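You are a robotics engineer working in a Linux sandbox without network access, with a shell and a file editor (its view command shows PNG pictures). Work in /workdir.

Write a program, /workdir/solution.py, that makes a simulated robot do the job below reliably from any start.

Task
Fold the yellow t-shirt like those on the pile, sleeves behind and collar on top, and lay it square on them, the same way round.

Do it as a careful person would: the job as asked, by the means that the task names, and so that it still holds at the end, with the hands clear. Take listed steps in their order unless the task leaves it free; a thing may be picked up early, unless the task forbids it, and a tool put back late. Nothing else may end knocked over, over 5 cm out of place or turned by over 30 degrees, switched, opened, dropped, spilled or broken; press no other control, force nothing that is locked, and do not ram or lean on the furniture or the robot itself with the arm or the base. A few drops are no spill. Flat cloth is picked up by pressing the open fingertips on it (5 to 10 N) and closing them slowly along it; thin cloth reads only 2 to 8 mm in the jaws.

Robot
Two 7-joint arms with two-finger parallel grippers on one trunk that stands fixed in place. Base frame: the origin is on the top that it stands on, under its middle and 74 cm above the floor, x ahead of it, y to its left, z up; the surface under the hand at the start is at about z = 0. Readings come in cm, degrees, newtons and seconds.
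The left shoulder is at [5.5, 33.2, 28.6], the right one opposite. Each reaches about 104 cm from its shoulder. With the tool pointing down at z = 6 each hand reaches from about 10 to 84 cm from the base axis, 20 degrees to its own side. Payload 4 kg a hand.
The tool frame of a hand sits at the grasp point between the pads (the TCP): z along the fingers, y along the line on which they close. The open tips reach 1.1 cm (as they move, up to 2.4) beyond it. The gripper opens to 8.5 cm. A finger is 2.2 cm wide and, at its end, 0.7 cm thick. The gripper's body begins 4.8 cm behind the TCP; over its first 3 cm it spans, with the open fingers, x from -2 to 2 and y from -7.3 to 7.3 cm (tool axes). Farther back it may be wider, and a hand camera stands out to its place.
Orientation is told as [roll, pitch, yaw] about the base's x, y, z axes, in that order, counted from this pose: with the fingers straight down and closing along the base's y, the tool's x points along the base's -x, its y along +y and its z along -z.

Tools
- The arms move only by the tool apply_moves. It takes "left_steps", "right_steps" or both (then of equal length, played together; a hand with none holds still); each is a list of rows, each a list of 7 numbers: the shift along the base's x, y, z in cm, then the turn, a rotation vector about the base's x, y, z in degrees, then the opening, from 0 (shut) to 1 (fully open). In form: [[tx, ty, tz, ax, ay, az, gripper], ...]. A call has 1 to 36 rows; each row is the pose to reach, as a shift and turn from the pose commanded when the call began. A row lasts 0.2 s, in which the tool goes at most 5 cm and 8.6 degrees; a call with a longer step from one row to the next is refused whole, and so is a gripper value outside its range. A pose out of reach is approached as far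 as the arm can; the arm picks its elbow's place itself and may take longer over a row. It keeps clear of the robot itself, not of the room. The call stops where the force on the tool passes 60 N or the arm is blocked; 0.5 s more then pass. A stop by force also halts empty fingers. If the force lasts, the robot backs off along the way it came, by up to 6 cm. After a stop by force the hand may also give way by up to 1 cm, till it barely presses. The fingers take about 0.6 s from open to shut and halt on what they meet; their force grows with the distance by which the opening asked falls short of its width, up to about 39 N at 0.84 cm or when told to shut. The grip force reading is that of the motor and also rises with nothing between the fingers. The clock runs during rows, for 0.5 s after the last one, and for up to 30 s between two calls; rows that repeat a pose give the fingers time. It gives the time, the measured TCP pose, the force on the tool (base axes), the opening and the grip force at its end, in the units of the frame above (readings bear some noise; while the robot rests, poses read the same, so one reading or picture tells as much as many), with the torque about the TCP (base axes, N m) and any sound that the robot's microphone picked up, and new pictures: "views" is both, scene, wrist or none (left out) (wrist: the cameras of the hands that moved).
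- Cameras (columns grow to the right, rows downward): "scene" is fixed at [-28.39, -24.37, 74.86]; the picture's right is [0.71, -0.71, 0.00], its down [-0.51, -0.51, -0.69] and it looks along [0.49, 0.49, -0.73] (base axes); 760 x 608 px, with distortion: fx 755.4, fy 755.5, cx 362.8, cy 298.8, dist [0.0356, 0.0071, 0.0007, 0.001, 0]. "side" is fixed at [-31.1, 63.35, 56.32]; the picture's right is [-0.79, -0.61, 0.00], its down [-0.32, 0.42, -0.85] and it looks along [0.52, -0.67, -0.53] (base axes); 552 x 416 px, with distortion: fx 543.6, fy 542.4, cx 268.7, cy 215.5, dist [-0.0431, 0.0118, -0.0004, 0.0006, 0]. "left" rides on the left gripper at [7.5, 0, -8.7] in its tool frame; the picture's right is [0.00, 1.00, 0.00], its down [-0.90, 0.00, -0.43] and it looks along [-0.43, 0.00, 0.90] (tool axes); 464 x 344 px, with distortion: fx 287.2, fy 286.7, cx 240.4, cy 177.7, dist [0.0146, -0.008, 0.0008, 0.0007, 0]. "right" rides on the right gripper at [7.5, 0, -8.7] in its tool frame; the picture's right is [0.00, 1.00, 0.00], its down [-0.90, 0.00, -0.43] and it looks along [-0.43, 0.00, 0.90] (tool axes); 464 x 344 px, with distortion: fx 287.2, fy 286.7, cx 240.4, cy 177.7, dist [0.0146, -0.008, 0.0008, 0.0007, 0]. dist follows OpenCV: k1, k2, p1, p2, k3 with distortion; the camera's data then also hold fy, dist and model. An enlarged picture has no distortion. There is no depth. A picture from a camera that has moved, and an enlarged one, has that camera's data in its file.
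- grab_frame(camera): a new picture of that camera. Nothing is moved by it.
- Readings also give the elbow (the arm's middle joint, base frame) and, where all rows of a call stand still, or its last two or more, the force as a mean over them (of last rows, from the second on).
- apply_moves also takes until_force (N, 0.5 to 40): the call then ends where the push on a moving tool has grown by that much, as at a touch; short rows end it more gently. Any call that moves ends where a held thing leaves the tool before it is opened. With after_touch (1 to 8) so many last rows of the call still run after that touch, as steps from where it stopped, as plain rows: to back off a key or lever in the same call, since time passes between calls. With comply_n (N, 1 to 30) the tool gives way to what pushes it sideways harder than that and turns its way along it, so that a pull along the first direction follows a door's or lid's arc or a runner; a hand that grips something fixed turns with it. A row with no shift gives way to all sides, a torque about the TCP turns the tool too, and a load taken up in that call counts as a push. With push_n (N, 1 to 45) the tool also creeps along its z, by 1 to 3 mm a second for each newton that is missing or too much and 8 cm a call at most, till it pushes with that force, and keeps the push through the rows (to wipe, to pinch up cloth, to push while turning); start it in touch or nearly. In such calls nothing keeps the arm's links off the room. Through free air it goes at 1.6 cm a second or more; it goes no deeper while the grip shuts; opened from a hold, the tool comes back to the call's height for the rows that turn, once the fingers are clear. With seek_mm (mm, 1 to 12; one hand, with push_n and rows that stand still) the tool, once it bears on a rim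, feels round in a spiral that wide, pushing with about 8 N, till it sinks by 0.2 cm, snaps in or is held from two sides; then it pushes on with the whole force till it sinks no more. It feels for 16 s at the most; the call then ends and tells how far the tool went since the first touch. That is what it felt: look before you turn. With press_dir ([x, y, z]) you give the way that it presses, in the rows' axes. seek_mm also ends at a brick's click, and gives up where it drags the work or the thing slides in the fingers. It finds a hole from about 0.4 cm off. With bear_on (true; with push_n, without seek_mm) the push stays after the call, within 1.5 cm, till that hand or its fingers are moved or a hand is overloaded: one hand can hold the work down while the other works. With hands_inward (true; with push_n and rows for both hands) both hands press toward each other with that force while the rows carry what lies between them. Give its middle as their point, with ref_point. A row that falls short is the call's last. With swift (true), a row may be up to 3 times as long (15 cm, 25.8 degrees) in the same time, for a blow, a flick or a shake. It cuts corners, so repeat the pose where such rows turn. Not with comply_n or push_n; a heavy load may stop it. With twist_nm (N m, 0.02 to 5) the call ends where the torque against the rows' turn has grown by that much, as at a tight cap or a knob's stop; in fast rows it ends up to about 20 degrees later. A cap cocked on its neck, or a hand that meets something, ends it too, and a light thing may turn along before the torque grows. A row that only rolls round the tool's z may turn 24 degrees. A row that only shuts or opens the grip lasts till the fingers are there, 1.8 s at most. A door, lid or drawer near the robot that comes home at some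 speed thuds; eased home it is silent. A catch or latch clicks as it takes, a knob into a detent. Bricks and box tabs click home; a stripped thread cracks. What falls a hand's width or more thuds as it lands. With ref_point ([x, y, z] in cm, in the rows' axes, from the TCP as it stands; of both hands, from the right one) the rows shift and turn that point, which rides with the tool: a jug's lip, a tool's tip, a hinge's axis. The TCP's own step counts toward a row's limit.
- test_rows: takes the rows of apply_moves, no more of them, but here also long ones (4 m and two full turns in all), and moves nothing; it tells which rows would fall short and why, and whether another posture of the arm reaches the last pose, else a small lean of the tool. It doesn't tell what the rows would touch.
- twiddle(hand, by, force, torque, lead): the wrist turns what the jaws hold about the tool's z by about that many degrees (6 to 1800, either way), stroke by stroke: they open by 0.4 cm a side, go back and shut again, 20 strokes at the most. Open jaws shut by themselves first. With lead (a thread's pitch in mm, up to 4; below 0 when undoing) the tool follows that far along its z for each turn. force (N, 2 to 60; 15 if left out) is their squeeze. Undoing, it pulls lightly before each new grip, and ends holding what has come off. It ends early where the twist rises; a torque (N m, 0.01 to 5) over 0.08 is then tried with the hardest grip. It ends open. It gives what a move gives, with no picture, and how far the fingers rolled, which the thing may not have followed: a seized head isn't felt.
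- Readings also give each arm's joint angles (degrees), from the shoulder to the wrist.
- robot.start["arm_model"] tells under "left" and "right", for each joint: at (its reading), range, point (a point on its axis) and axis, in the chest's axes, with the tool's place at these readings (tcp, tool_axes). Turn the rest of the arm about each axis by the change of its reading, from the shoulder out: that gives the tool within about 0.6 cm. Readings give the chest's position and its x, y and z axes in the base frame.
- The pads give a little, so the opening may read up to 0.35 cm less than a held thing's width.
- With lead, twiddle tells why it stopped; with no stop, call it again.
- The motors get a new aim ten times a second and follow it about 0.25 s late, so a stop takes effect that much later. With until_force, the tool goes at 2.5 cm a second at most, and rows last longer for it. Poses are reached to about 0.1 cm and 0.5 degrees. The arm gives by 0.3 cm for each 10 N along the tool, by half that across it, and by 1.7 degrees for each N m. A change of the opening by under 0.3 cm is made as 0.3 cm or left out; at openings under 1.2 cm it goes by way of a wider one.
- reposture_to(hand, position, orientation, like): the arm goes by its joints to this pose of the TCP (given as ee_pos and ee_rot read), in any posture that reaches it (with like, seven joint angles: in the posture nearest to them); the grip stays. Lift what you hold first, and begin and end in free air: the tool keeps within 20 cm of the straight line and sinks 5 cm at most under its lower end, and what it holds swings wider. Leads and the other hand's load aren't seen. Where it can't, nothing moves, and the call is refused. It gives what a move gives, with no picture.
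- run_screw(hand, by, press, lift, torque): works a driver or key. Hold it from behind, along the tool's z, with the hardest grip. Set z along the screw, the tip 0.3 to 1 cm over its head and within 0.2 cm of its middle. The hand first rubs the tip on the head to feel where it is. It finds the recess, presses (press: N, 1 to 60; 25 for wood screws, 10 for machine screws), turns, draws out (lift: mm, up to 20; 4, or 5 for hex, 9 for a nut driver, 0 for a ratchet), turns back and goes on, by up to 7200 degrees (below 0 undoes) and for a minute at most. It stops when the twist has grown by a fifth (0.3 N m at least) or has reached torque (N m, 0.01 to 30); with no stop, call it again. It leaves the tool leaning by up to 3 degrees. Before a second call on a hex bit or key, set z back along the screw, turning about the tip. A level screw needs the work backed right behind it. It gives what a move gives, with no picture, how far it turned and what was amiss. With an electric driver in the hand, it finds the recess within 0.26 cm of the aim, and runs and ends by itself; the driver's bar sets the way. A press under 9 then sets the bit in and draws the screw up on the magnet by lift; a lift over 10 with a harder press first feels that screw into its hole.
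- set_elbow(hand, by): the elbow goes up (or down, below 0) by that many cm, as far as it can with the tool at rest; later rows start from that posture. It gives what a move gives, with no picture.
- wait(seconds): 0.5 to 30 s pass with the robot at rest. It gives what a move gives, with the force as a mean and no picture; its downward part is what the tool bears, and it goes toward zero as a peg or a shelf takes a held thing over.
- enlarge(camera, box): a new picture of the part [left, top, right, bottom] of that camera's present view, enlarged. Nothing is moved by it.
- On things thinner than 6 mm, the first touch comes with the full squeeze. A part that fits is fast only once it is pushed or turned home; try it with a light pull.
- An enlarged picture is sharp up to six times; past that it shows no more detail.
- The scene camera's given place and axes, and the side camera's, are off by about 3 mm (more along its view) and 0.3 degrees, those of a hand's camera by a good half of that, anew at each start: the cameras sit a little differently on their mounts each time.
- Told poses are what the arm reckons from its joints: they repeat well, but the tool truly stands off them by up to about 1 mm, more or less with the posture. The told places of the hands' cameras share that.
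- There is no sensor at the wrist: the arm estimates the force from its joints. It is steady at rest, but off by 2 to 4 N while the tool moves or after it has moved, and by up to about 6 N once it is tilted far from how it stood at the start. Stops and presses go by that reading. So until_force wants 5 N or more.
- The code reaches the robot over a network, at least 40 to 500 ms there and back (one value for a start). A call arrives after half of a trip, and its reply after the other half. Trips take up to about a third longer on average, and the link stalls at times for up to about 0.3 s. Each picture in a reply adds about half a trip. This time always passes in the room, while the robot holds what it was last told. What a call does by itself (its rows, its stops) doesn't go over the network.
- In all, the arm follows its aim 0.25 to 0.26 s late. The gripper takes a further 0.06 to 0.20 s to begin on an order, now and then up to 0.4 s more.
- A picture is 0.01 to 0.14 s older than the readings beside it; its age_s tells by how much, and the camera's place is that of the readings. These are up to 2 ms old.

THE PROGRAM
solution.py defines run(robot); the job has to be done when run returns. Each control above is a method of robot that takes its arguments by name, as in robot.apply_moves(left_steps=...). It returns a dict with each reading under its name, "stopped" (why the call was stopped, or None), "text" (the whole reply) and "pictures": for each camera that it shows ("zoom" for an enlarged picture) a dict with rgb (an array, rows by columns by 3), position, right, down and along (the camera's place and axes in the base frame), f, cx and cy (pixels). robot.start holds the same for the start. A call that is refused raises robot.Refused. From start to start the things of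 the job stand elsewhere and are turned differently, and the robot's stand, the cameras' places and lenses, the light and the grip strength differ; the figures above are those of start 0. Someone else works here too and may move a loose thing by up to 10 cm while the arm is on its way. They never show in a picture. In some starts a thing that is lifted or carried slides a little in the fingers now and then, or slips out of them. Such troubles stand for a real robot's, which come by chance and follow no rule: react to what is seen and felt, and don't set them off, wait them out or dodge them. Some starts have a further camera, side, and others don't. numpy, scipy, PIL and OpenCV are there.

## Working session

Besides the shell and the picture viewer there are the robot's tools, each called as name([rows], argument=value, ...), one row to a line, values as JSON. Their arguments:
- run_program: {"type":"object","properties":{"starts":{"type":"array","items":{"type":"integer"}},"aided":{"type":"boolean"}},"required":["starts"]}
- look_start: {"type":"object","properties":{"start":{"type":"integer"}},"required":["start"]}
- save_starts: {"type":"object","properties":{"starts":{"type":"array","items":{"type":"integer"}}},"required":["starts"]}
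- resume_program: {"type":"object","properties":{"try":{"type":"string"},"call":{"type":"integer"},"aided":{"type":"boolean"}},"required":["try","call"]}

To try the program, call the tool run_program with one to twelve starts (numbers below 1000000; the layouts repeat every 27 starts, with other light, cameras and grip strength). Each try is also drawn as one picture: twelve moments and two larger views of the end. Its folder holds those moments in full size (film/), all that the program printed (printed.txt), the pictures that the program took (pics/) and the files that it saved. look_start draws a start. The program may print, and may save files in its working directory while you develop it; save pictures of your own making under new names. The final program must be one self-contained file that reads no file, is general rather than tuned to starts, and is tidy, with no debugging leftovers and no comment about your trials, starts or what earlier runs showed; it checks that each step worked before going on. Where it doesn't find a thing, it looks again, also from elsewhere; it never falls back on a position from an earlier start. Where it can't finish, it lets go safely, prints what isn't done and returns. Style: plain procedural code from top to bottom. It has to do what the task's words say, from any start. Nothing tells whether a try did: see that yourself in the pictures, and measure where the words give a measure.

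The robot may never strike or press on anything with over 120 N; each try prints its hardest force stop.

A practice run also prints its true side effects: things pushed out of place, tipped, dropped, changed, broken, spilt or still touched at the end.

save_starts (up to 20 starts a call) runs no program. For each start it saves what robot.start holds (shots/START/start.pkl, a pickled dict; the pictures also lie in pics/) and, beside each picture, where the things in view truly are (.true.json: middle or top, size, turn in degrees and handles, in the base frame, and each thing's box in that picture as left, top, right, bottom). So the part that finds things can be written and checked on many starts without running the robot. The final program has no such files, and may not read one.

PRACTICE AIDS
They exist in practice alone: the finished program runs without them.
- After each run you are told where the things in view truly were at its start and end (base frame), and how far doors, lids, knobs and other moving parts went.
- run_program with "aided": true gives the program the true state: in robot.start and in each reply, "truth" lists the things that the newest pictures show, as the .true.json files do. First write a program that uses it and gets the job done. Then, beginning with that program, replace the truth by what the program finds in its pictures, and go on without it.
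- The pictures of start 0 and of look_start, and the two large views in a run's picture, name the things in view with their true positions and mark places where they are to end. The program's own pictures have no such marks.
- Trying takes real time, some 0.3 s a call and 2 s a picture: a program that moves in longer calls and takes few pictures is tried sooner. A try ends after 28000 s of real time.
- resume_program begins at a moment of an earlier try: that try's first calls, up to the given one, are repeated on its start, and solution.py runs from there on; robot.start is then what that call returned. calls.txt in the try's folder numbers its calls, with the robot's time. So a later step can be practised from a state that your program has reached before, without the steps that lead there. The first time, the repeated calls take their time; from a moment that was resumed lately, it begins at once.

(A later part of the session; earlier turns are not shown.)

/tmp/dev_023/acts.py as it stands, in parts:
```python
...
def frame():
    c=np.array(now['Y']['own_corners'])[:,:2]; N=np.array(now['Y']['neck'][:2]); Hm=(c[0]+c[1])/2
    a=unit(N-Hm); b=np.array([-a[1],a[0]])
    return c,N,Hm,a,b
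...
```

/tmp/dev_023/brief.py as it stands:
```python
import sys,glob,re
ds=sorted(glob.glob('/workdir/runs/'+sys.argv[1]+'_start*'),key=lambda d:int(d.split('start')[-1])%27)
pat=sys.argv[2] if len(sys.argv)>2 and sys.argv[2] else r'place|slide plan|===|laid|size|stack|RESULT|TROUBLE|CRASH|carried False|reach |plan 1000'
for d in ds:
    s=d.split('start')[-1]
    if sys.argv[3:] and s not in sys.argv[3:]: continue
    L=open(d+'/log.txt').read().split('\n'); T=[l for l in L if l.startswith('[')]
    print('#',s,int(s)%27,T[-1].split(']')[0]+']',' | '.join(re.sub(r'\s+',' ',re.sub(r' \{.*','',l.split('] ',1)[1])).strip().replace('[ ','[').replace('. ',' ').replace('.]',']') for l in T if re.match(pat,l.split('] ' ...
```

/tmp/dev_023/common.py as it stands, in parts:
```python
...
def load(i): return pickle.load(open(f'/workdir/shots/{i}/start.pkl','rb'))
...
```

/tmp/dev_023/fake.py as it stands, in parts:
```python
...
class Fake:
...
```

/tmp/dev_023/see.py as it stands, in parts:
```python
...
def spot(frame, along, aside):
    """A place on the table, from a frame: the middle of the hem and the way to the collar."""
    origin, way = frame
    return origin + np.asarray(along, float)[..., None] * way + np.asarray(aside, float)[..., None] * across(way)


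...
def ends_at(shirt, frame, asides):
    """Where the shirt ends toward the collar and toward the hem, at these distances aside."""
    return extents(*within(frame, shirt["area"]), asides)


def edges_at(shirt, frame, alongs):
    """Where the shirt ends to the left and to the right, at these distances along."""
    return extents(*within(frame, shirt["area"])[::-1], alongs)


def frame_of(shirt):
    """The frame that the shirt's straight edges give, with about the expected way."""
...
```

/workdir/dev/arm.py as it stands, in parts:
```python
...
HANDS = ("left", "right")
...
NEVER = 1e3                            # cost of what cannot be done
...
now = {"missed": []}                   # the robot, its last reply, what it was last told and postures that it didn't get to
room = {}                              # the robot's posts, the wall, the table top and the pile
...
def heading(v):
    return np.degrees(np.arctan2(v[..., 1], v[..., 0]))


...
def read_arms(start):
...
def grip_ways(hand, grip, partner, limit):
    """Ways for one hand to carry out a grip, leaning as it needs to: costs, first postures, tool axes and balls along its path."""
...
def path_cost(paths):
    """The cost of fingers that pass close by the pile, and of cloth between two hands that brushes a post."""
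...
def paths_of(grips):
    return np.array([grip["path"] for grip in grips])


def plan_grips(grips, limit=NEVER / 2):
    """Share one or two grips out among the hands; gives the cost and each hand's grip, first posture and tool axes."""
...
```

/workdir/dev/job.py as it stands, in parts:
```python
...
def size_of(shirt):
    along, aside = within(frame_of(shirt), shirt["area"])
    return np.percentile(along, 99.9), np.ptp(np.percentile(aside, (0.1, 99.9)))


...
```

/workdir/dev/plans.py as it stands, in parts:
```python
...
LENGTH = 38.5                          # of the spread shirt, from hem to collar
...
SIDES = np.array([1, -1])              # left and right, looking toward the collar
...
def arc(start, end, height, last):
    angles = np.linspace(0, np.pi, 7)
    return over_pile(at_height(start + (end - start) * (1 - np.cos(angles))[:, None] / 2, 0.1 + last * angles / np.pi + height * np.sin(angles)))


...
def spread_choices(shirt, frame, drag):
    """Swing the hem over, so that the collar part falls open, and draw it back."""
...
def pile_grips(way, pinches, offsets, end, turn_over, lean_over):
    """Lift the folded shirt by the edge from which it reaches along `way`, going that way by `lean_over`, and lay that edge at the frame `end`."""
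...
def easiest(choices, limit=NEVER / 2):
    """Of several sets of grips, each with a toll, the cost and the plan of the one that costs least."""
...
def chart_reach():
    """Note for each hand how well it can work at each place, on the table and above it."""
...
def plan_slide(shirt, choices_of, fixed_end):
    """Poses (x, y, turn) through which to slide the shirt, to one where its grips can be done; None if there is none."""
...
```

View /workdir/dev/v.png

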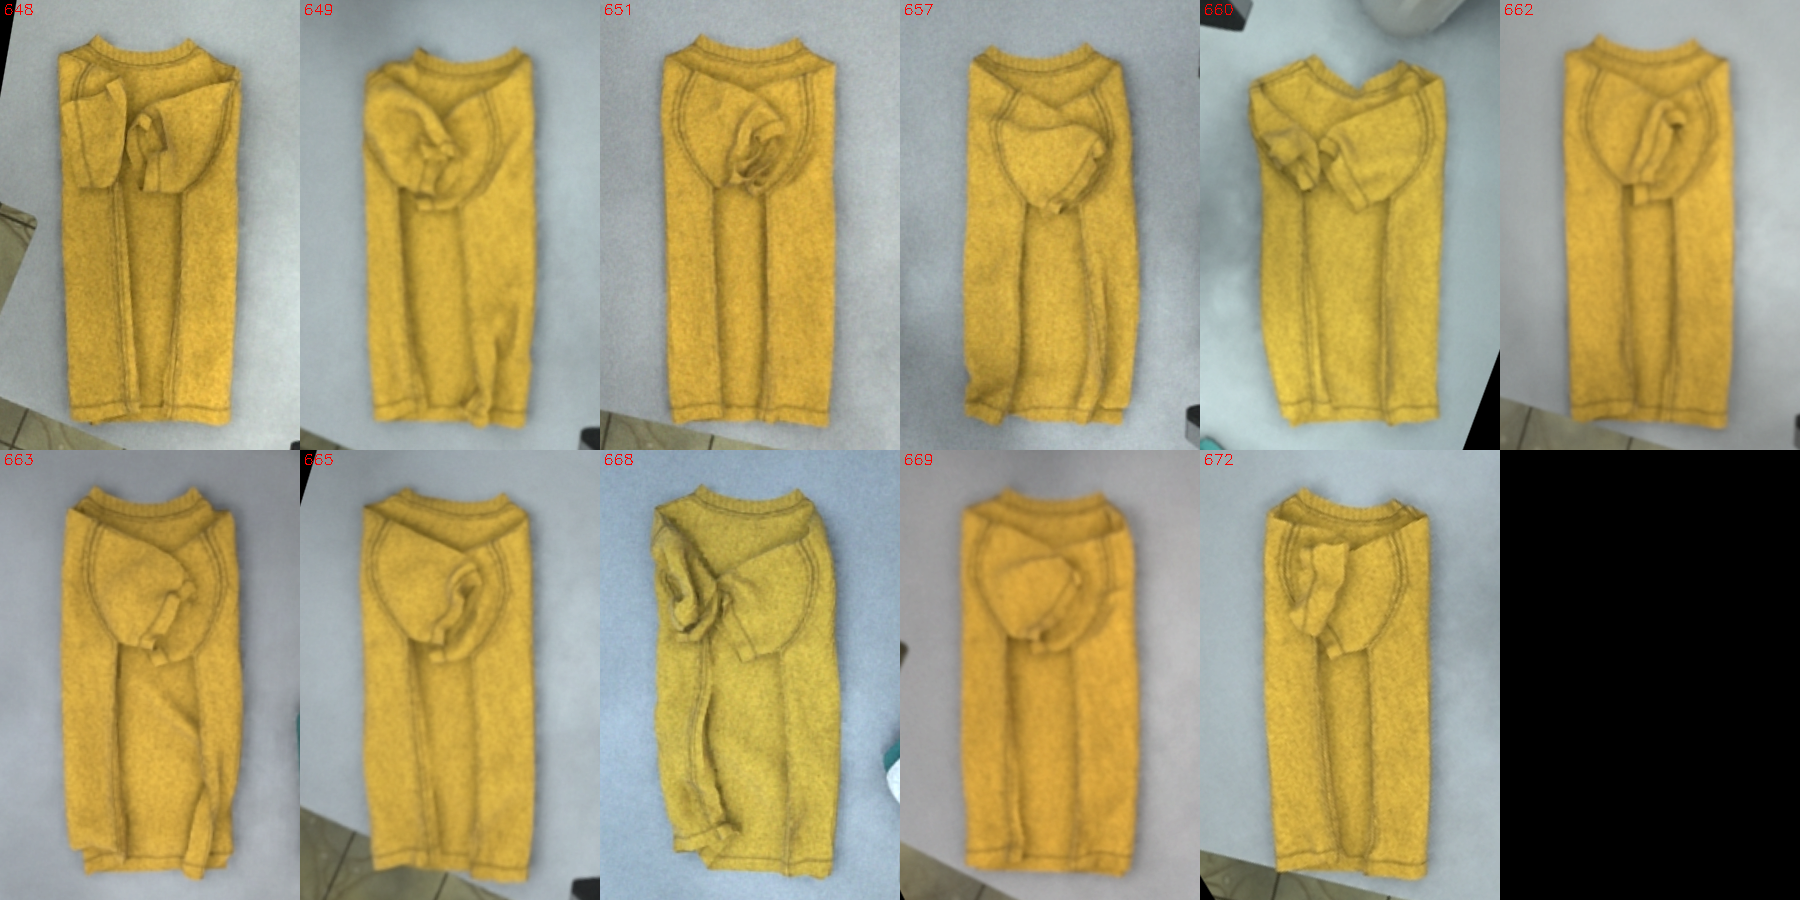

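```bash
cd /workdir; ls shots; cat dev/fake.py; cat /tmp/rooms.py; cat /tmp/c1.py; cat /tmp/dry.py | head -70
```

```text
0
1
10
11
12
13
14
15
16
17
18
19
2
20
21
22
23
24
25
26
3
4
5
6
610
618
621
629
645
663
665
668
7
8
9
# kinematic stand-in for the robot, to catch bugs before a run
import sys,os,copy; sys.path.insert(0,'/workdir/dev')
import numpy as np, common, kin
from scipy.spatial.transform import Rotation as Rot
class Fake:
    class Refused(Exception): pass
    def __init__(s,i):
        s.start=common.load(i); s.start['truth']=list(common.truth(i).values()); s.r=dict(s.start,left_opening=.2,right_opening=.2); s.q={h:np.array(s.r[h+'_joint angles']) for h in('left','right')}
    def rep(s,dt):
        s.r=dict(s.r); s.r['t']=round(s.r['t']+dt,1)
        for h,q in s.q.items():
            p,R,_,_=kin.fk(h,q); s.r[h+'_ee_pos']=np.round(p,2).tolist(); s.r[h+'_ee_rot']=np.round(Rot.from_matrix(R@kin.R0).as_euler('xyz',degrees=True),1).tolist(); s.r[h+'_joint angles']=np.round(q,1).tolist()
        return s.r
    def reposture_to(s,hand,position,orientation,like):
        s.q[hand]=np.array(like); return s.rep(2)
    def apply_moves(s,**k):
        for h in s.q:
            if h+'_steps' in k:
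                rows=np.array(k[h+'_steps']); assert len(rows)<=36; d=np.diff(np.r_[np.zeros((1,7)),rows],axis=0); assert np.linalg.norm(d[:,:3],axis=1).max()<=5
                p,R,_,_=kin.fk(h,s.q[h])
                for r in rows: s.q[h],e=kin.ik(h,s.q[h],p+r[:3],Rot.from_rotvec(r[3:6],degrees=True).as_matrix()@R)
        return s.rep(0.5+0.2*len(rows))
    def test_rows(s,**k): return {'text':'every row is in reach'}
    def grab_frame(s,camera): return s.r
import sys,glob,pickle,re,os; sys.path.insert(0,'/workdir/dev'); os.chdir('/tmp')
from plans import *; from fake import Fake; from walls import *; import common
BASE={}
for l in (0,1,3,8,14,16,17,21,24): BASE[l]=27
for l in (2,4,6,9,11,12,13,15,20,26): BASE[l]=29
for l in (5,7,10,19,25): BASE[l]=34
BASE.update({18:45,22:49,23:50})
def setup(s):
    """room of layout s%27: the map of its stance with the true pile; the heap moved to its true place"""
    l=s%27; b=BASE[l]; now.clear(); now['missed']=[]; room.clear()
    rb=Fake(l); now['robot']=rb; now['reply']=rb.start
    r,sh=pickle.load(open(f'/tmp/room{b}.pkl','rb')); room.update(r); read_arms(rb.start)
    if l not in (18,22,23):
        T=common.truth(l); T0=common.truth(b%27); w=T['folded white t-shirt']
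        room['pile']=dict(room['pile'],middle=np.array(w['centre'][:2]),way=toward(w['yaw']+90.))
        y,y0=T['yellow t-shirt'],T0['yellow t-shirt']; d=lambda y:heading(np.array(y['neck'][:2])-y['own_corners'][0][:2])
        sh=dict(sh,**{k:moved(sh[k],np.r_[y['centre'][:2],d(y)-d(y0)],np.array(y0['centre'][:2])) for k in ('area','outline')})
    return sh
from rooms import *
import time
for s in map(int,sys.argv[1:]):
    setup(s); t=time.time(); f=f'/tmp/reach{BASE[s%27]}.pkl'
    if not os.path.exists(f): chart_reach(); pickle.dump((now['left']['reach'],now['right']['reach']),open(f,'wb'))
    now['left']['reach'],now['right']['reach']=pickle.load(open(f,'rb')); t1=time.time()
    try: fr=choose_frame()
    except Trouble: fr=None
    D=sorted(now['dbg'],key=lambda x:x[1]); P,G,sq=now['guess']
    print(s,'t %.0f'%(time.time()-t1),'tried',len(D),'ok',sum(d[1]<NEVER for d in D),[(d[0].tolist(),round(d[1]),round(sq(d[0])),[i for i,e in enumerate(now['dbg']) if e is d][0]) for d in D[:3]],fr and [round(easiest(g)[0]) for g in usual_steps(fr[1],D[0][0][3])],flush=True)
    if fr: pickle.dump(fr,open(f'/workdir/frames/fr{s%27}.pkl','wb'))
import sys,os,time; sys.path.insert(0,'/tmp')
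from rooms import *
import job
def shape(frame,half,h):
    poly=np.array(half+[(a,-t) for a,t in half[::-1]],float); P=spot(frame,poly[:,0],poly[:,1]); c=P.mean(0)
    g=np.arange(-40,40,CELL); pl=np.stack(np.meshgrid(g,g,indexing='ij'),-1)+c; m=cv2.fillPoly(np.zeros(pl.shape[:2],np.uint8),[((P-pl[0,0])/CELL)[:,::-1].round().astype(np.int32)],1)
    ct=max(cv2.findContours(m,cv2.RETR_EXTERNAL,cv2.CHAIN_APPROX_NONE)[0],key=len)[:,0]
    return dict(area=pl[m>0],outline=evenly(pl[ct[:,1],ct[:,0]]),height=h,print=np.zeros((0,2)),hidden=[],way=frame[1],pictures=[])
TT=[(0,13.8),(21,14.5),(23.5,18.5),(30,22),(34.5,12),(38,5),(37,0.1)]
for s in map(int,sys.argv[1:]):
    heap=setup(s); os.makedirs(f'/tmp/d_start{s}',exist_ok=True); os.chdir(f'/tmp/d_start{s}'); open('log.txt','w'); t0=time.time()
    W={'shirt':dict(heap,way=toward(0),pictures=[]),'n':0}
    now['left']['reach'],now['right']['reach']=pickle.load(open(f'/tmp/reach{BASE[s%27]}.pkl','rb')); W['place']=pickle.load(open(f'/workdir/frames/fr{s%27}.pkl','rb')); cf=None
    def fs(expected,way,h,used=()):
        c=expected.mean(0); job.look_at(job.ring(c,np.linalg.norm(expected-c,axis=1).max()),45); return dict(W['shirt'],way=way)
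    def carry(ch,shirt,real=W.setdefault('c',getattr(job,'_c',job.carry))):
        grips=ch[0][1]; real(ch,shirt); W['n']+=1; n=W['n']; pl=W['place'][1]
        if n==1: W['shirt']=shape(W['place'][0],[(0,14),(18,14.5),(23,21),(26.5,22.5),(26.5,0.1)],.5)
        if n==2: W['shirt']=shape(pl,TT,.5)
        if n==3:
            sd=np.sign(within(pl,grips[0]['path'][0,:2])[1]); sh=W['shirt']; k=sd*within(pl,sh['area'])[1]<8.8; o=sh['outline']; a,t=within(pl,o)
            W['shirt']=dict(sh,area=sh['area'][k],outline=evenly(spot(pl,a,sd*np.minimum(sd*t,8.8))))
        if n==4: W['shirt']=shape(pl,[(0,8.3),(36,8.8),(38.5,5),(37,0.1)],.5)
        if n==5: f=frame_of(shirt); W['shirt']=shape((spot(f,19,0),f[1]),[(0,8.8),(17,8.8),(19.5,5),(18,0.1)],.5)
        if n==6: p=room['pile']; W['shirt']=shape((p['middle']-9.7*p['way'],p['way']),[(0,8.8),(17,8.8),(19.5,5),(18,0.1)],.5)
        return True
    def po(grip,force,real=getattr(job,'_p',job.press_on)):
        real(grip,force); W['shirt']=slid(W['shirt'],np.r_[grip['path'][-1,:2],grip['spin'][-1]])
    if not hasattr(job,'_c'): job._c,job._p=job.carry,job.press_on
    job.carry,job.press_on,job.find_shirt,job.choose_frame=carry,po,fs,lambda:W['place']
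    job.read_arms=lambda s:0; job.survey=lambda:(np.zeros(2),0); job.find_pile=lambda g:0; job.chart_reach=lambda:0; job.has_moved=lambda *a:False
    job.run(now['robot'])
    L=open('log.txt').read().split('\n'); print(s,s%27,'%.0fs'%(time.time()-t0),len([l for l in L if '] hop' in l]),'hops',L[-2][:200] if 'TROUBLE' in L[-2] else '' if 'CRASH' not in ''.join(L) else '\n'.join(L[-12:]))
    print('    ',' | '.join(re.sub(r' \{.*','',l.split('] ',1)[1]).strip() for l in L if re.search(r'\] (slide plan|plan|NO WAY|RESULT)',l)),flush=True)
```

save_starts(starts=[651,670,657])

```text
shots/651: start.pkl, pics/000_scene.true.json, pics/000_right.true.json, pics/000_left.true.json, pics/000_side.true.json
shots/670: start.pkl, pics/000_scene.true.json, pics/000_right.true.json, pics/000_left.true.json, pics/000_side.true.json
shots/657: start.pkl, pics/000_scene.true.json, pics/000_right.true.json, pics/000_left.true.json, pics/000_side.true.json
```

```bash
cd /workdir; export OMP_NUM_THREADS=1 OPENBLAS_NUM_THREADS=1; python dev/brief.py 027 '' 651 670 648 649 662 665 669 672; cat > /tmp/st.py <<'E'
import sys,glob,pickle,re,os,time; sys.path.insert(0,'/workdir/dev'); os.chdir('/tmp')
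from job import *; from fake import Fake
def state(run,s,k):
    now.clear(); now['missed']=[]; room.clear()
    rb=Fake(s if os.path.exists(f'/workdir/shots/{s}') else s%27); now['robot']=rb; now['reply']=rb.start; read_arms(rb.start)
    tag,sh,rm,Y,more=pickle.load(open(sorted(glob.glob(f'/workdir/runs/{run}_start{s}/state*.pkl'))[k],'rb')); room.update(rm)
    f=f'/workdir/frames/reach{s}.pkl'
    if not os.path.exists(f): chart_reach(); pickle.dump([now[h]['reach'] for h in HANDS],open(f,'wb'))
    now['left']['reach'],now['right']['reach']=pickle.load(open(f,'rb'))
    return sh
E
cat > /tmp/h2.py <<'E'
from st import *
import plans
def half(shirt, frame, off):
    edges = edges_at(shirt, frame, [1.5, 2.5]).mean(0)
    offsets = SIDES * off
    pinches = spot(frame, ends_at(shirt, frame, edges.mean() + offsets)[:, 1] + 1, edges.mean() + offsets)
    ends = spot(frame, LENGTH - 5.8, np.median(edges_at(shirt, frame, np.arange(24, 33)), axis=0).mean() + 1.03 * offsets)
    return [(toll, [{"path": arc(pinch, end, height, 1.5), "closing": heading(frame[1]), "fussy": 50, "wipe": 3.5 * frame[1]} for pinch, end in zip(pinches, ends)])
            for toll, height in ((0, 15.5), (15, 11))]
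for s in (648,649,651,657,660,662,663,665,668,669,672):
    n=len(glob.glob(f'/workdir/runs/027_start{s}/state*.pkl'))
    for k in range(n-1,0,-1):
        sh=state('027',s,k)
        if size_of(sh)[0]>30: break
    out=[]
    for off in (6,5.3,4.6,4):
        c,p=easiest(half(sh,frame_of(sh),off)); out.append((round(c),p and [round(heading(g['tools'][0][:,1])-g['closing'])%180 for g in p.values()]))
    print(s,s%27,out,flush=True)
E
cd /tmp; time python h2.py
```

```text
# 648 0 [1937s t=687.7] place [-29 25] 60 6.0 [11, 10, 10, 9, 8] | reach 53.4 | slide plan 9.8 4.3 [-14 10 0] [-26 16 135] 2.9 | reach 5.3 | === lay 0.79 | laid 27.7 39.5 print 0 [-0 1.6] | === spread [6 1.6] 7 | spread size [38.3 37.9] [-1.2 0.1] True ahead -3.5 | === pull 3.5 | spread size [37.9 37.1] [-1.1 0 ] True ahead 0.6 | flat size [37.9 37.1] [-1.1 0 ] False | === side -1 [9 8] 2 | === side 1 [9.1 8 ] 2 | reach 10.8 | === half [37.8 17.8] [16 16.2 16.6 16.8 17 17.3 17.5 17.3 17.4 17.7 18.1] | stack [18.8 17.8] | reach 1000.0 | slide plan 20.1 8.6 [-32 37 0] [-16 11 180] 4.7 | reach 13.3 | === transfer [19.6 18 ] | RESULT [0.1 -0.1 0.4 0.6] 2 [20.4 19.6]
# 649 1 [1770s t=584.1] place [-25 21] 60 6.0 [11, 10, 10, 4, 11] | reach 49.6 | slide plan 10.9 3.5 [-18 10 0] [-24 22 120] 5.2 | reach 7.6 | === lay 0.79 | laid 27.8 42.1 print 0 [0.6 0.3] | === spread [6.6 0.3] 4 | spread size [35.5 40.4] [0.8 1.9] True ahead -0.5 | === pull 2.6 | spread size [36.9 40.2] [0.3 1.1] True ahead 2.8 | flat size [36.9 40.2] [0.3 1.1] False | === side -1 [9 8] 2 | === side 1 [10 9] 2 | reach 8.9 | === half [36.7 16.9] [15.3 15.9 16.2 16.5 16.7 16.8 16.8 16.7 16.9 16.9 16.7] | stack [18 16.9] | reach 1000.0 | slide plan 20.6 7.5 [-23 33 0] [-13 15 165] 5.4 | reach 19.2 | === transfer [18.1 17.2] | RESULT [1 -1.4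 0.1 0.8] -3 [19.5 19.4]
# 651 3 [1385s t=594.2] place [-25 19] 53 6.0 [9, 12, 7, 3, 13] | reach 64.6 | slide plan 14.0 2.7 [-15 13 0] [-25 23 150] 5.3 | reach 12.0 | === lay 0.67 | laid 27.1 43.4 print 0 [0.4 -1.6] | === spread [6.4 -1.6] 3 | spread size [37.3 43.1] [-0.4 1.1] True ahead 0.4 | flat size [37.3 43.1] [-0.4 1.1] False | === side -1 [9 8] 2 | === side 1 [9.6 8.5] 2 | reach 5.9 | === half [37.9 17.1] [15.9 16.4 16.5 16.6 16.7 16.8 16.8 16.7 16.8 17.1 17.2] | stack [19.5 17 ] | reach 1000.0 | === transfer [19.5 17 ] | plan 1000.0 | TROUBLE the hands can't reach
# 662 14 [1497s t=472.4] place [-29 25] 60 6.0 [11, 10, 10, 9, 8] | reach 1000.0 | slide plan 10.0 3.5 [-12 13 0] [-24 25 135] 3.0 | reach 6.6 | === lay 0.55 | laid 26.9 43.3 print 0 [-1.2 -0.9] | === spread [4.8 -0.9] 1 | spread size [37 43.3] [0 1.5] True ahead -1.8 | flat size [37 43.3] [0 1.5] False | === side -1 [9 8] 2 | === side 1 [9.3 7.9] 2 | reach 10.6 | === half [37.7 16.7] [15.5 15.9 16.1 16.3 16.3 16.6 16.6 16.6 16.7 16.8 16.5] | stack [18.4 16.8] | reach 1000.0 | slide plan 19.6 8.0 [-26 30 0] [-16 16 -195] 8.6 | reach 14.5 | === transfer [18.9 16.7] | RESULT [0.6 -1.2 -1.1 0.9] -3 [19.3 18.4]
# 665 17 [1809s t=619.3] place [-25 19] 53 6.0 [9, 13, 7, 3, 13] | reach 51.7 | slide plan 14.1 3.8 [-13 10 0] [-25 16 120] 2.0 | reach 10.7 | === lay 0.7 | laid 28.1 40.1 print 0 [1.7 -0.2] | === spread [7.7 -0.2] 7 | spread size [36 42.1] [0.3 3 ] False ahead -3.7 | === pull 9.7 | spread size [37.5 42.9] [-0.7 1 ] True ahead 5.6 | === pull -6 | spread size [37.6 42.8] [-0.7 0.4] True ahead -1.9 | flat size [37.6 42.8] [-0.7 0.4] False | === side -1 [9 8] 2 | === side 1 [9.4 7.7] 2 | reach 7.3 | === half [37.6 17.1] [15.8 16.1 16.6 16.9 16.9 16.8 16.8 16.7 17 17.1 16.9] | stack [19.2 17.7] | reach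 1000.0 | slide plan 17.0 7.6 [-26 27 0] [-14 13 165] 4.4 | reach 10.5 | === transfer [19.9 17.4] | RESULT [0.7 -0.5 1.7 0.2] 4 [20.3 20 ]
# 669 21 [1770s t=493.4] place [-29 25] 60 6.0 [11, 10, 10, 9, 8] | reach 1000.0 | slide plan 10.2 3.5 [-13 13 0] [-29 25 150] 3.6 | reach 7.7 | === lay 0.7 | laid 27.4 39.4 print 0 [2.6 0.2] | === spread [8.6 0.2] 10 | spread size [37.2 42.6] [-0.5 1.5] True ahead 0.3 | flat size [37.2 42.6] [-0.5 1.5] False | === side -1 [9 8] 2 | === side 1 [9.4 8.2] 2 | reach 9.1 | === half [37.5 17.5] [16.4 16.8 17.2 17.5 17.6 17.5 17.5 17.1 17 17.2 17.1] | stack [19.2 17.3] | reach 1000.0 | slide plan 28.2 7.9 [-29 34 0] [-17 18 150] 9.0 | reach 21.7 | === transfer [19.8 17.3] | RESULT [0.6 -0.6 0.8 1.3] -2 [20.1 20.8]
# 670 22 [947s t=289.2] place [-15 -23] -30 9.5 [65, 49, 46, 16, 39] | reach 1000.0 | slide plan 40.1 6.0 [14 -12 0] [-22 -14 -45] 1.2 | reach 33.5 | slide plan 37.2 4.2 [-22 -15 0] [-22 -13 0] 10.2 | reach 33.3 | === lay 0.68 | laid 27.8 40.9 print 0 [0.7 1.4] | === spread [10.2 1.4] 4 | plan 1000.0 | TROUBLE the hands can't reach
# 672 24 [2093s t=758.8] place [-29 25] 60 6.0 [11, 9, 10, 9, 8] | reach 40.8 | slide plan 10.2 2.7 [-19 13 0] [-25 27 150] 7.6 | reach 7.4 | === lay 0.71 | laid 27.2 42.7 print 0 [-0.3 -0.9] | === spread [5.7 -0.9] -1 | spread size [34.3 39.7] [2 3.6] True ahead -1.0 | === pull 7.0 | spread size [36.6 39.1] [0.4 2.3] True ahead 5.8 | === pull -6 | spread size [37 39.8] [0 0.8] True ahead -2.1 | flat size [37 39.8] [0 0.8] False | === side -1 [9 8] 2 | === side 1 [9.5 8 ] 2 | reach 8.7 | === half [37.5 16.4] [15 15.6 15.8 16.1 16.2 16.5 16.5 16.4 16.4 16.5 16.5] | stack [19.5 16.9] | reach 1000.0 | slide plan 20.1 7.1 [-28 31 0] [-12 13 -180] 3.3 | reach 17.1 | === transfer [19.5 16.6] | RESULT [0.6 -0.9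 -0.4 0.3] 0 [20 18.5]
648 0 [(12, [0, 0]), (14, [0, 0]), (15, [0, 0]), (19, [0, 0])]
649 1 [(10, [0, 0]), (9, [0, 0]), (15, [0, 165]), (17, [0, 165])]
651 3 [(6, [0, 0]), (8, [0, 0]), (9, [0, 0]), (13, [0, 0])]
657 9 [(8, [0, 0]), (9, [0, 0]), (10, [0, 0]), (12, [0, 0])]
660 12 [(27, [0, 165]), (26, [0, 30]), (19, [0, 0]), (20, [0, 0])]
662 14 [(11, [165, 0]), (9, [0, 0]), (15, [0, 15]), (17, [0, 15])]
663 15 [(6, [0, 0]), (7, [0, 0]), (8, [0, 0]), (10, [0, 0])]
665 17 [(8, [0, 0]), (9, [0, 0]), (12, [0, 0]), (14, [0, 0])]
668 20 [(7, [0, 0]), (8, [0, 0]), (10, [0, 0]), (11, [0, 0])]
669 21 [(9, [0, 0]), (11, [0, 0]), (12, [0, 0]), (14, [0, 0])]
672 24 [(9, [0, 0]), (9, [0, 0]), (11, [0, 0]), (13, [0, 0])]
real	2m15.748s
user	2m14.344s
sys	0m1.328s
```

```bash
cd /workdir; export OMP_NUM_THREADS=1 OPENBLAS_NUM_THREADS=1; cat /tmp/ed.py; cat > /tmp/h3.py <<'E'
from st import *
import plans
def choices_of(shirt):
    frame, pile, length = frame_of(shirt), room["pile"], np.clip(size_of(shirt)[0]+2, 19, 22)
    end = (spot((pile["middle"], pile["way"]), - length / 2, 0), pile["way"])
    edges = edges_at(shirt, frame, [2, 3, 4]).mean(0)
    asides = edges.mean() + SIDES * max(np.ptp(edges) / 2 - 2.2, 5.6)
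    pinches = spot(frame, ends_at(shirt, frame, asides)[:, 1] + 1, asides)
    return [(toll, pile_grips(frame[1], pinches, 1.03 * asides, end, True, lean_over)) for toll, lean_over in ((0, 15), (2, 5))]
bp=plans.best_pose
def best(poses,guesses,tc,tries):
    L=[]
    def t(p,l):
        c=tc(p,l); L.append((p,c)); return c
    r=bp(poses,guesses,t,200)
    print('  tried',len(L),'ok at',[(i,round(c)) for i,(p,c) in enumerate(L) if c<NEVER][:12],'best',round(r[0],1),r[1], 'heading',r[1] is not None and round((heading(sh['way'])+r[1][2])%360))
    if VERB: print([ (p[:2].round().tolist(),round((heading(sh['way'])+p[2])%360)) for p,c in L[:60]])
    return r
plans.best_pose=best
for s in map(int,sys.argv[1:]):
    VERB=s==651
    n=len(glob.glob(f'/workdir/runs/027_start{s}/state*.pkl'))
    for k in range(1,n):
        sh=state('027',s,k)
        if k>4 and size_of(sh)[0]<23: break
    t=time.time(); print(s,room['pile']['middle'].round(),round(heading(room['pile']['way']))); plan_slide(sh,choices_of,True); print('  ',round(time.time()-t),'s',flush=True)
E
cd /tmp; (python h3.py 651 648 649 > o1.txt &  python h3.py 662 665 669 672 > o2.txt; wait); cat o1.txt o2.txt
```

```text
import re,os
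os.chdir('/workdir')
def sub(f,a,b,n=1):
    t=open(f'dev/{f}.py').read(); assert t.count(a)>=1,(f,a); open(f'dev/{f}.py','w').write(t.replace(a,b) if n==0 else t.replace(a,b,n))
def fn(f,name,new):
    t=open(f'dev/{f}.py').read(); m=re.search(r'^def '+name+r'\(.*?(?=^def |^# -----|^exec|\Z)',t,re.S|re.M); assert m,name
    open(f'dev/{f}.py','w').write(t[:m.start()]+(new.strip('\n')+'\n\n\n' if new else '')+t[m.end():])
651 [22. -4.] 24
  tried 71 ok at [(51, 83), (55, 66), (57, 43), (58, 35), (61, 35), (62, 30), (64, 35), (70, 33)] best 29.9 [ -10.54881407   13.05569563 -180.        ] heading 238
[([-27.0, 7.0], 163), ([-29.0, 9.0], 193), ([9.0, 15.0], 148), ([-23.0, 15.0], 178), ([5.0, -17.0], 193), ([-31.0, 15.0], 148), ([11.0, 15.0], 178), ([-37.0, 17.0], 178), ([-27.0, 23.0], 163), ([-21.0, 15.0], 133), ([-17.0, 13.0], 193), ([11.0, 13.0], 208), ([3.0, 17.0], 163), ([-35.0, 23.0], 133), ([19.0, 19.0], 163), ([-25.0, 5.0], 148), ([-41.0, 23.0], 163), ([15.0, 17.0], 133), ([17.0, 17.0], 193), ([-25.0, 31.0], 148), ([-15.0, 17.0], 163), ([-31.0, 9.0], 133), ([-21.0, 27.0], 178), ([-31.0, 21.0], 193), ([-23.0, 9.0], 208), ([3.0, -15.0], 178), ([-35.0, 29.0], 178), ([-25.0, 27.0], 118), ([-21.0, 7.0], 223), ([17.0, 17.0], 223), ([-41.0, 29.0], 148), ([-21.0, 21.0], 148), ([-17.0, 7.0], 223), ([-9.0, 19.0], 133), ([-1.0, -19.0], 208), ([-9.0, 15.0], 193), ([-33.0, 13.0], 208), ([-37.0, 31.0], 118), ([-27.0, 15.0], 118), ([-47.0, 27.0], 178), ([17.0, 17.0], 223), ([-1.0, 19.0], 148), ([-41.0, 17.0], 133), ([-15.0, -9.0], 133), ([-39.0, 37.0], 163), ([-15.0, 31.0], 163), ([-41.0, 21.0], 193), ([-21.0, 21.0], 208), ([-23.0, 3.0], 178), ([-23.0, 35.0], 133), ([-49.0, 27.0], 133), ([21.0, 19.0], 118), ([-35.0, 15.0], 163), ([-13.0, 21.0], 178), ([-37.0, 41.0], 133), ([11.0,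 15.0], 118), ([-31.0, 11.0], 223), ([-13.0, 11.0], 223), ([-13.0, 11.0], 238), ([-13.0, 11.0], 268)]
   18 s
648 [24. -3.] 37
  tried 54 ok at [(36, 31), (37, 26), (40, 25), (42, 23), (45, 22), (48, 26)] best 21.6 [-15.98042766  11.04155303 180.        ] heading 248
   12 s
649 [22. -3.] 29
  tried 67 ok at [(24, 47), (52, 37), (53, 39), (54, 38), (55, 25), (56, 27), (57, 26), (60, 28), (62, 28)] best 24.8 [-12.93316822  14.75254883 165.        ] heading 233
   16 s
662 [24. -4.] 58
  tried 45 ok at [(0, 39), (1, 39), (12, 32), (14, 32), (23, 37), (29, 29), (30, 23), (35, 21), (38, 23), (40, 22)] best 20.8 [-16.4666582  10.238346  195.       ] heading 257
   9 s
665 [25. -3.] 50
  tried 43 ok at [(3, 45), (15, 28), (25, 19), (28, 20), (29, 21), (35, 18), (36, 23), (41, 21), (42, 19)] best 17.8 [-14.17565689  12.65385231 165.        ] heading 234
   8 s
669 [22. -4.] 24
  tried 62 ok at [(4, 67), (46, 44), (47, 40), (50, 35), (52, 36), (53, 37), (55, 35), (56, 36), (60, 39)] best 34.7 [-13.43021345  13.66199963 165.        ] heading 237
   15 s
672 [23. -0.] 37
  tried 50 ok at [(13, 63), (28, 39), (33, 32), (34, 28), (36, 29), (37, 25), (38, 24), (40, 29), (42, 23), (43, 25), (45, 25), (49, 27)] best 22.7 [-13.8226217   13.13447933 180.        ] heading 239
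   11 s
```

```bash
cd /workdir; export OMP_NUM_THREADS=1 OPENBLAS_NUM_THREADS=1; cat > /tmp/h4.py <<'E'
from st import *
import matplotlib; matplotlib.use('Agg')
E
python -c "import matplotlib" ; cat > /tmp/h4.py <<'E'
from st import *
sh=state('027',670,-1); fr=frame_of(sh); laid,place=pickle.load(open('/workdir/frames/fr22.pkl','rb'))
print(fr[0].round(1),round(heading(fr[1])),room['pile'],room['walls'],[now[h]['model']['shoulder'].round() for h in HANDS])
for toll,grips in spread_choices(sh,fr,10.2):
    o=[]
    for g in grips:
        for h in HANDS:
            k=[n for n in range(1,len(g['path'])+1) if grip_ways(h,dict(g,path=g['path'][:n]),None,400) is not None]
            w=grip_ways(h,g,None,400); o.append((h[0],len(k),w and round(w[0].min())))
    print(toll,round(float(path_cost(paths_of(grips)))),o,round(plan_grips(grips,1e5)[0]))
print(grips[0]['path'].round(),grips[1]['path'].round())
S=6; im=np.zeros((180*S,180*S,3),np.uint8); im[:]=cv2.resize(((room['free']>0)*90).astype(np.uint8),None,fx=S,fy=S,interpolation=0)[...,None]
P=lambda q:((np.asarray(q)[...,:2]+90)*S)[...,::-1].astype(np.int32)
cv2.polylines(im,[P(sh['outline'])],True,(0,220,255),2); p=room['pile']
cv2.polylines(im,[P(spot((p['middle'],p['way']),np.array([1,1,-1,-1])*10,np.array([1,-1,-1,1])*9))],True,(255,255,255),2)
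for b in room['posts']: cv2.circle(im,tuple(P(b).tolist()),int(b[3]*S),(200,100,0),1)
for g in spread_choices(sh,fr,10.2)[0][1]: cv2.polylines(im,[P(g['path'])],False,(0,0,255),2)
cv2.imwrite('/workdir/dev/v.png',im[::-1,::-1])
E
cd /tmp; python h4.py
```

```text
[-22.1 -17.3] -26 {'middle': array([-11.50886113,  23.20508105]), 'way': array([-1.0000000e+00,  1.2246468e-16]), 'size': array([20. , 17.9]), 'top': np.float64(3.9399999999999995)} (array([[-1.0000000e+00,  1.2246468e-16]]), array([39.5])) [array([ 6., 33., 29.]), array([  6., -33.,  29.])]
0 1003 [('l', 11, 13), ('r', 11, 6), ('l', 11, 17), ('r', 11, 27)] 1073
4 1003 [('l', 11, 13), ('r', 11, 6), ('l', 11, 15), ('r', 11, 21)] 1058
5 1004 [('l', 11, 16), ('r', 11, 16), ('l', 11, 27), ('r', 11, 30)] 2058
9 1003 [('l', 11, 16), ('r', 11, 12), ('l', 11, 19), ('r', 11, 29)] 2055
18 1002 [('l', 11, 13), ('r', 11, 11), ('l', 11, 29), ('r', 5, None)] 2067
18 1003 [('l', 11, 17), ('r', 11, 22), ('l', 11, 14), ('r', 11, 17)] 1062
28 1001 [('l', 11, 16), ('r', 11, 14), ('l', 11, 14), ('r', 11, 26)] 2047
[[-18. -10.   0.]
 [-14. -12.   7.]
 [-11. -13.  14.]
 [ -6. -16.  19.]
 [  0. -19.  22.]
 [  7. -22.  23.]
 [  5. -21.  29.]
 [ -5. -16.  27.]
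 [-16. -11.  13.]
 [-22.  -8.   4.]
 [-23.  -7.   1.]] [[-26. -25.   0.]
 [-22. -27.   7.]
 [-19. -28.  14.]
 [-14. -31.  19.]
 [ -8. -34.  22.]
 [ -1. -37.  23.]
 [ -3. -36.  29.]
 [-13. -32.  27.]
 [-23. -26.  13.]
 [-29. -23.   4.]
 [-31. -22.   1.]]Traceback (most recent call last):
  File "<string>", line 1, in <module>
    import matplotlib
ModuleNotFoundError: No module named 'matplotlib'
```

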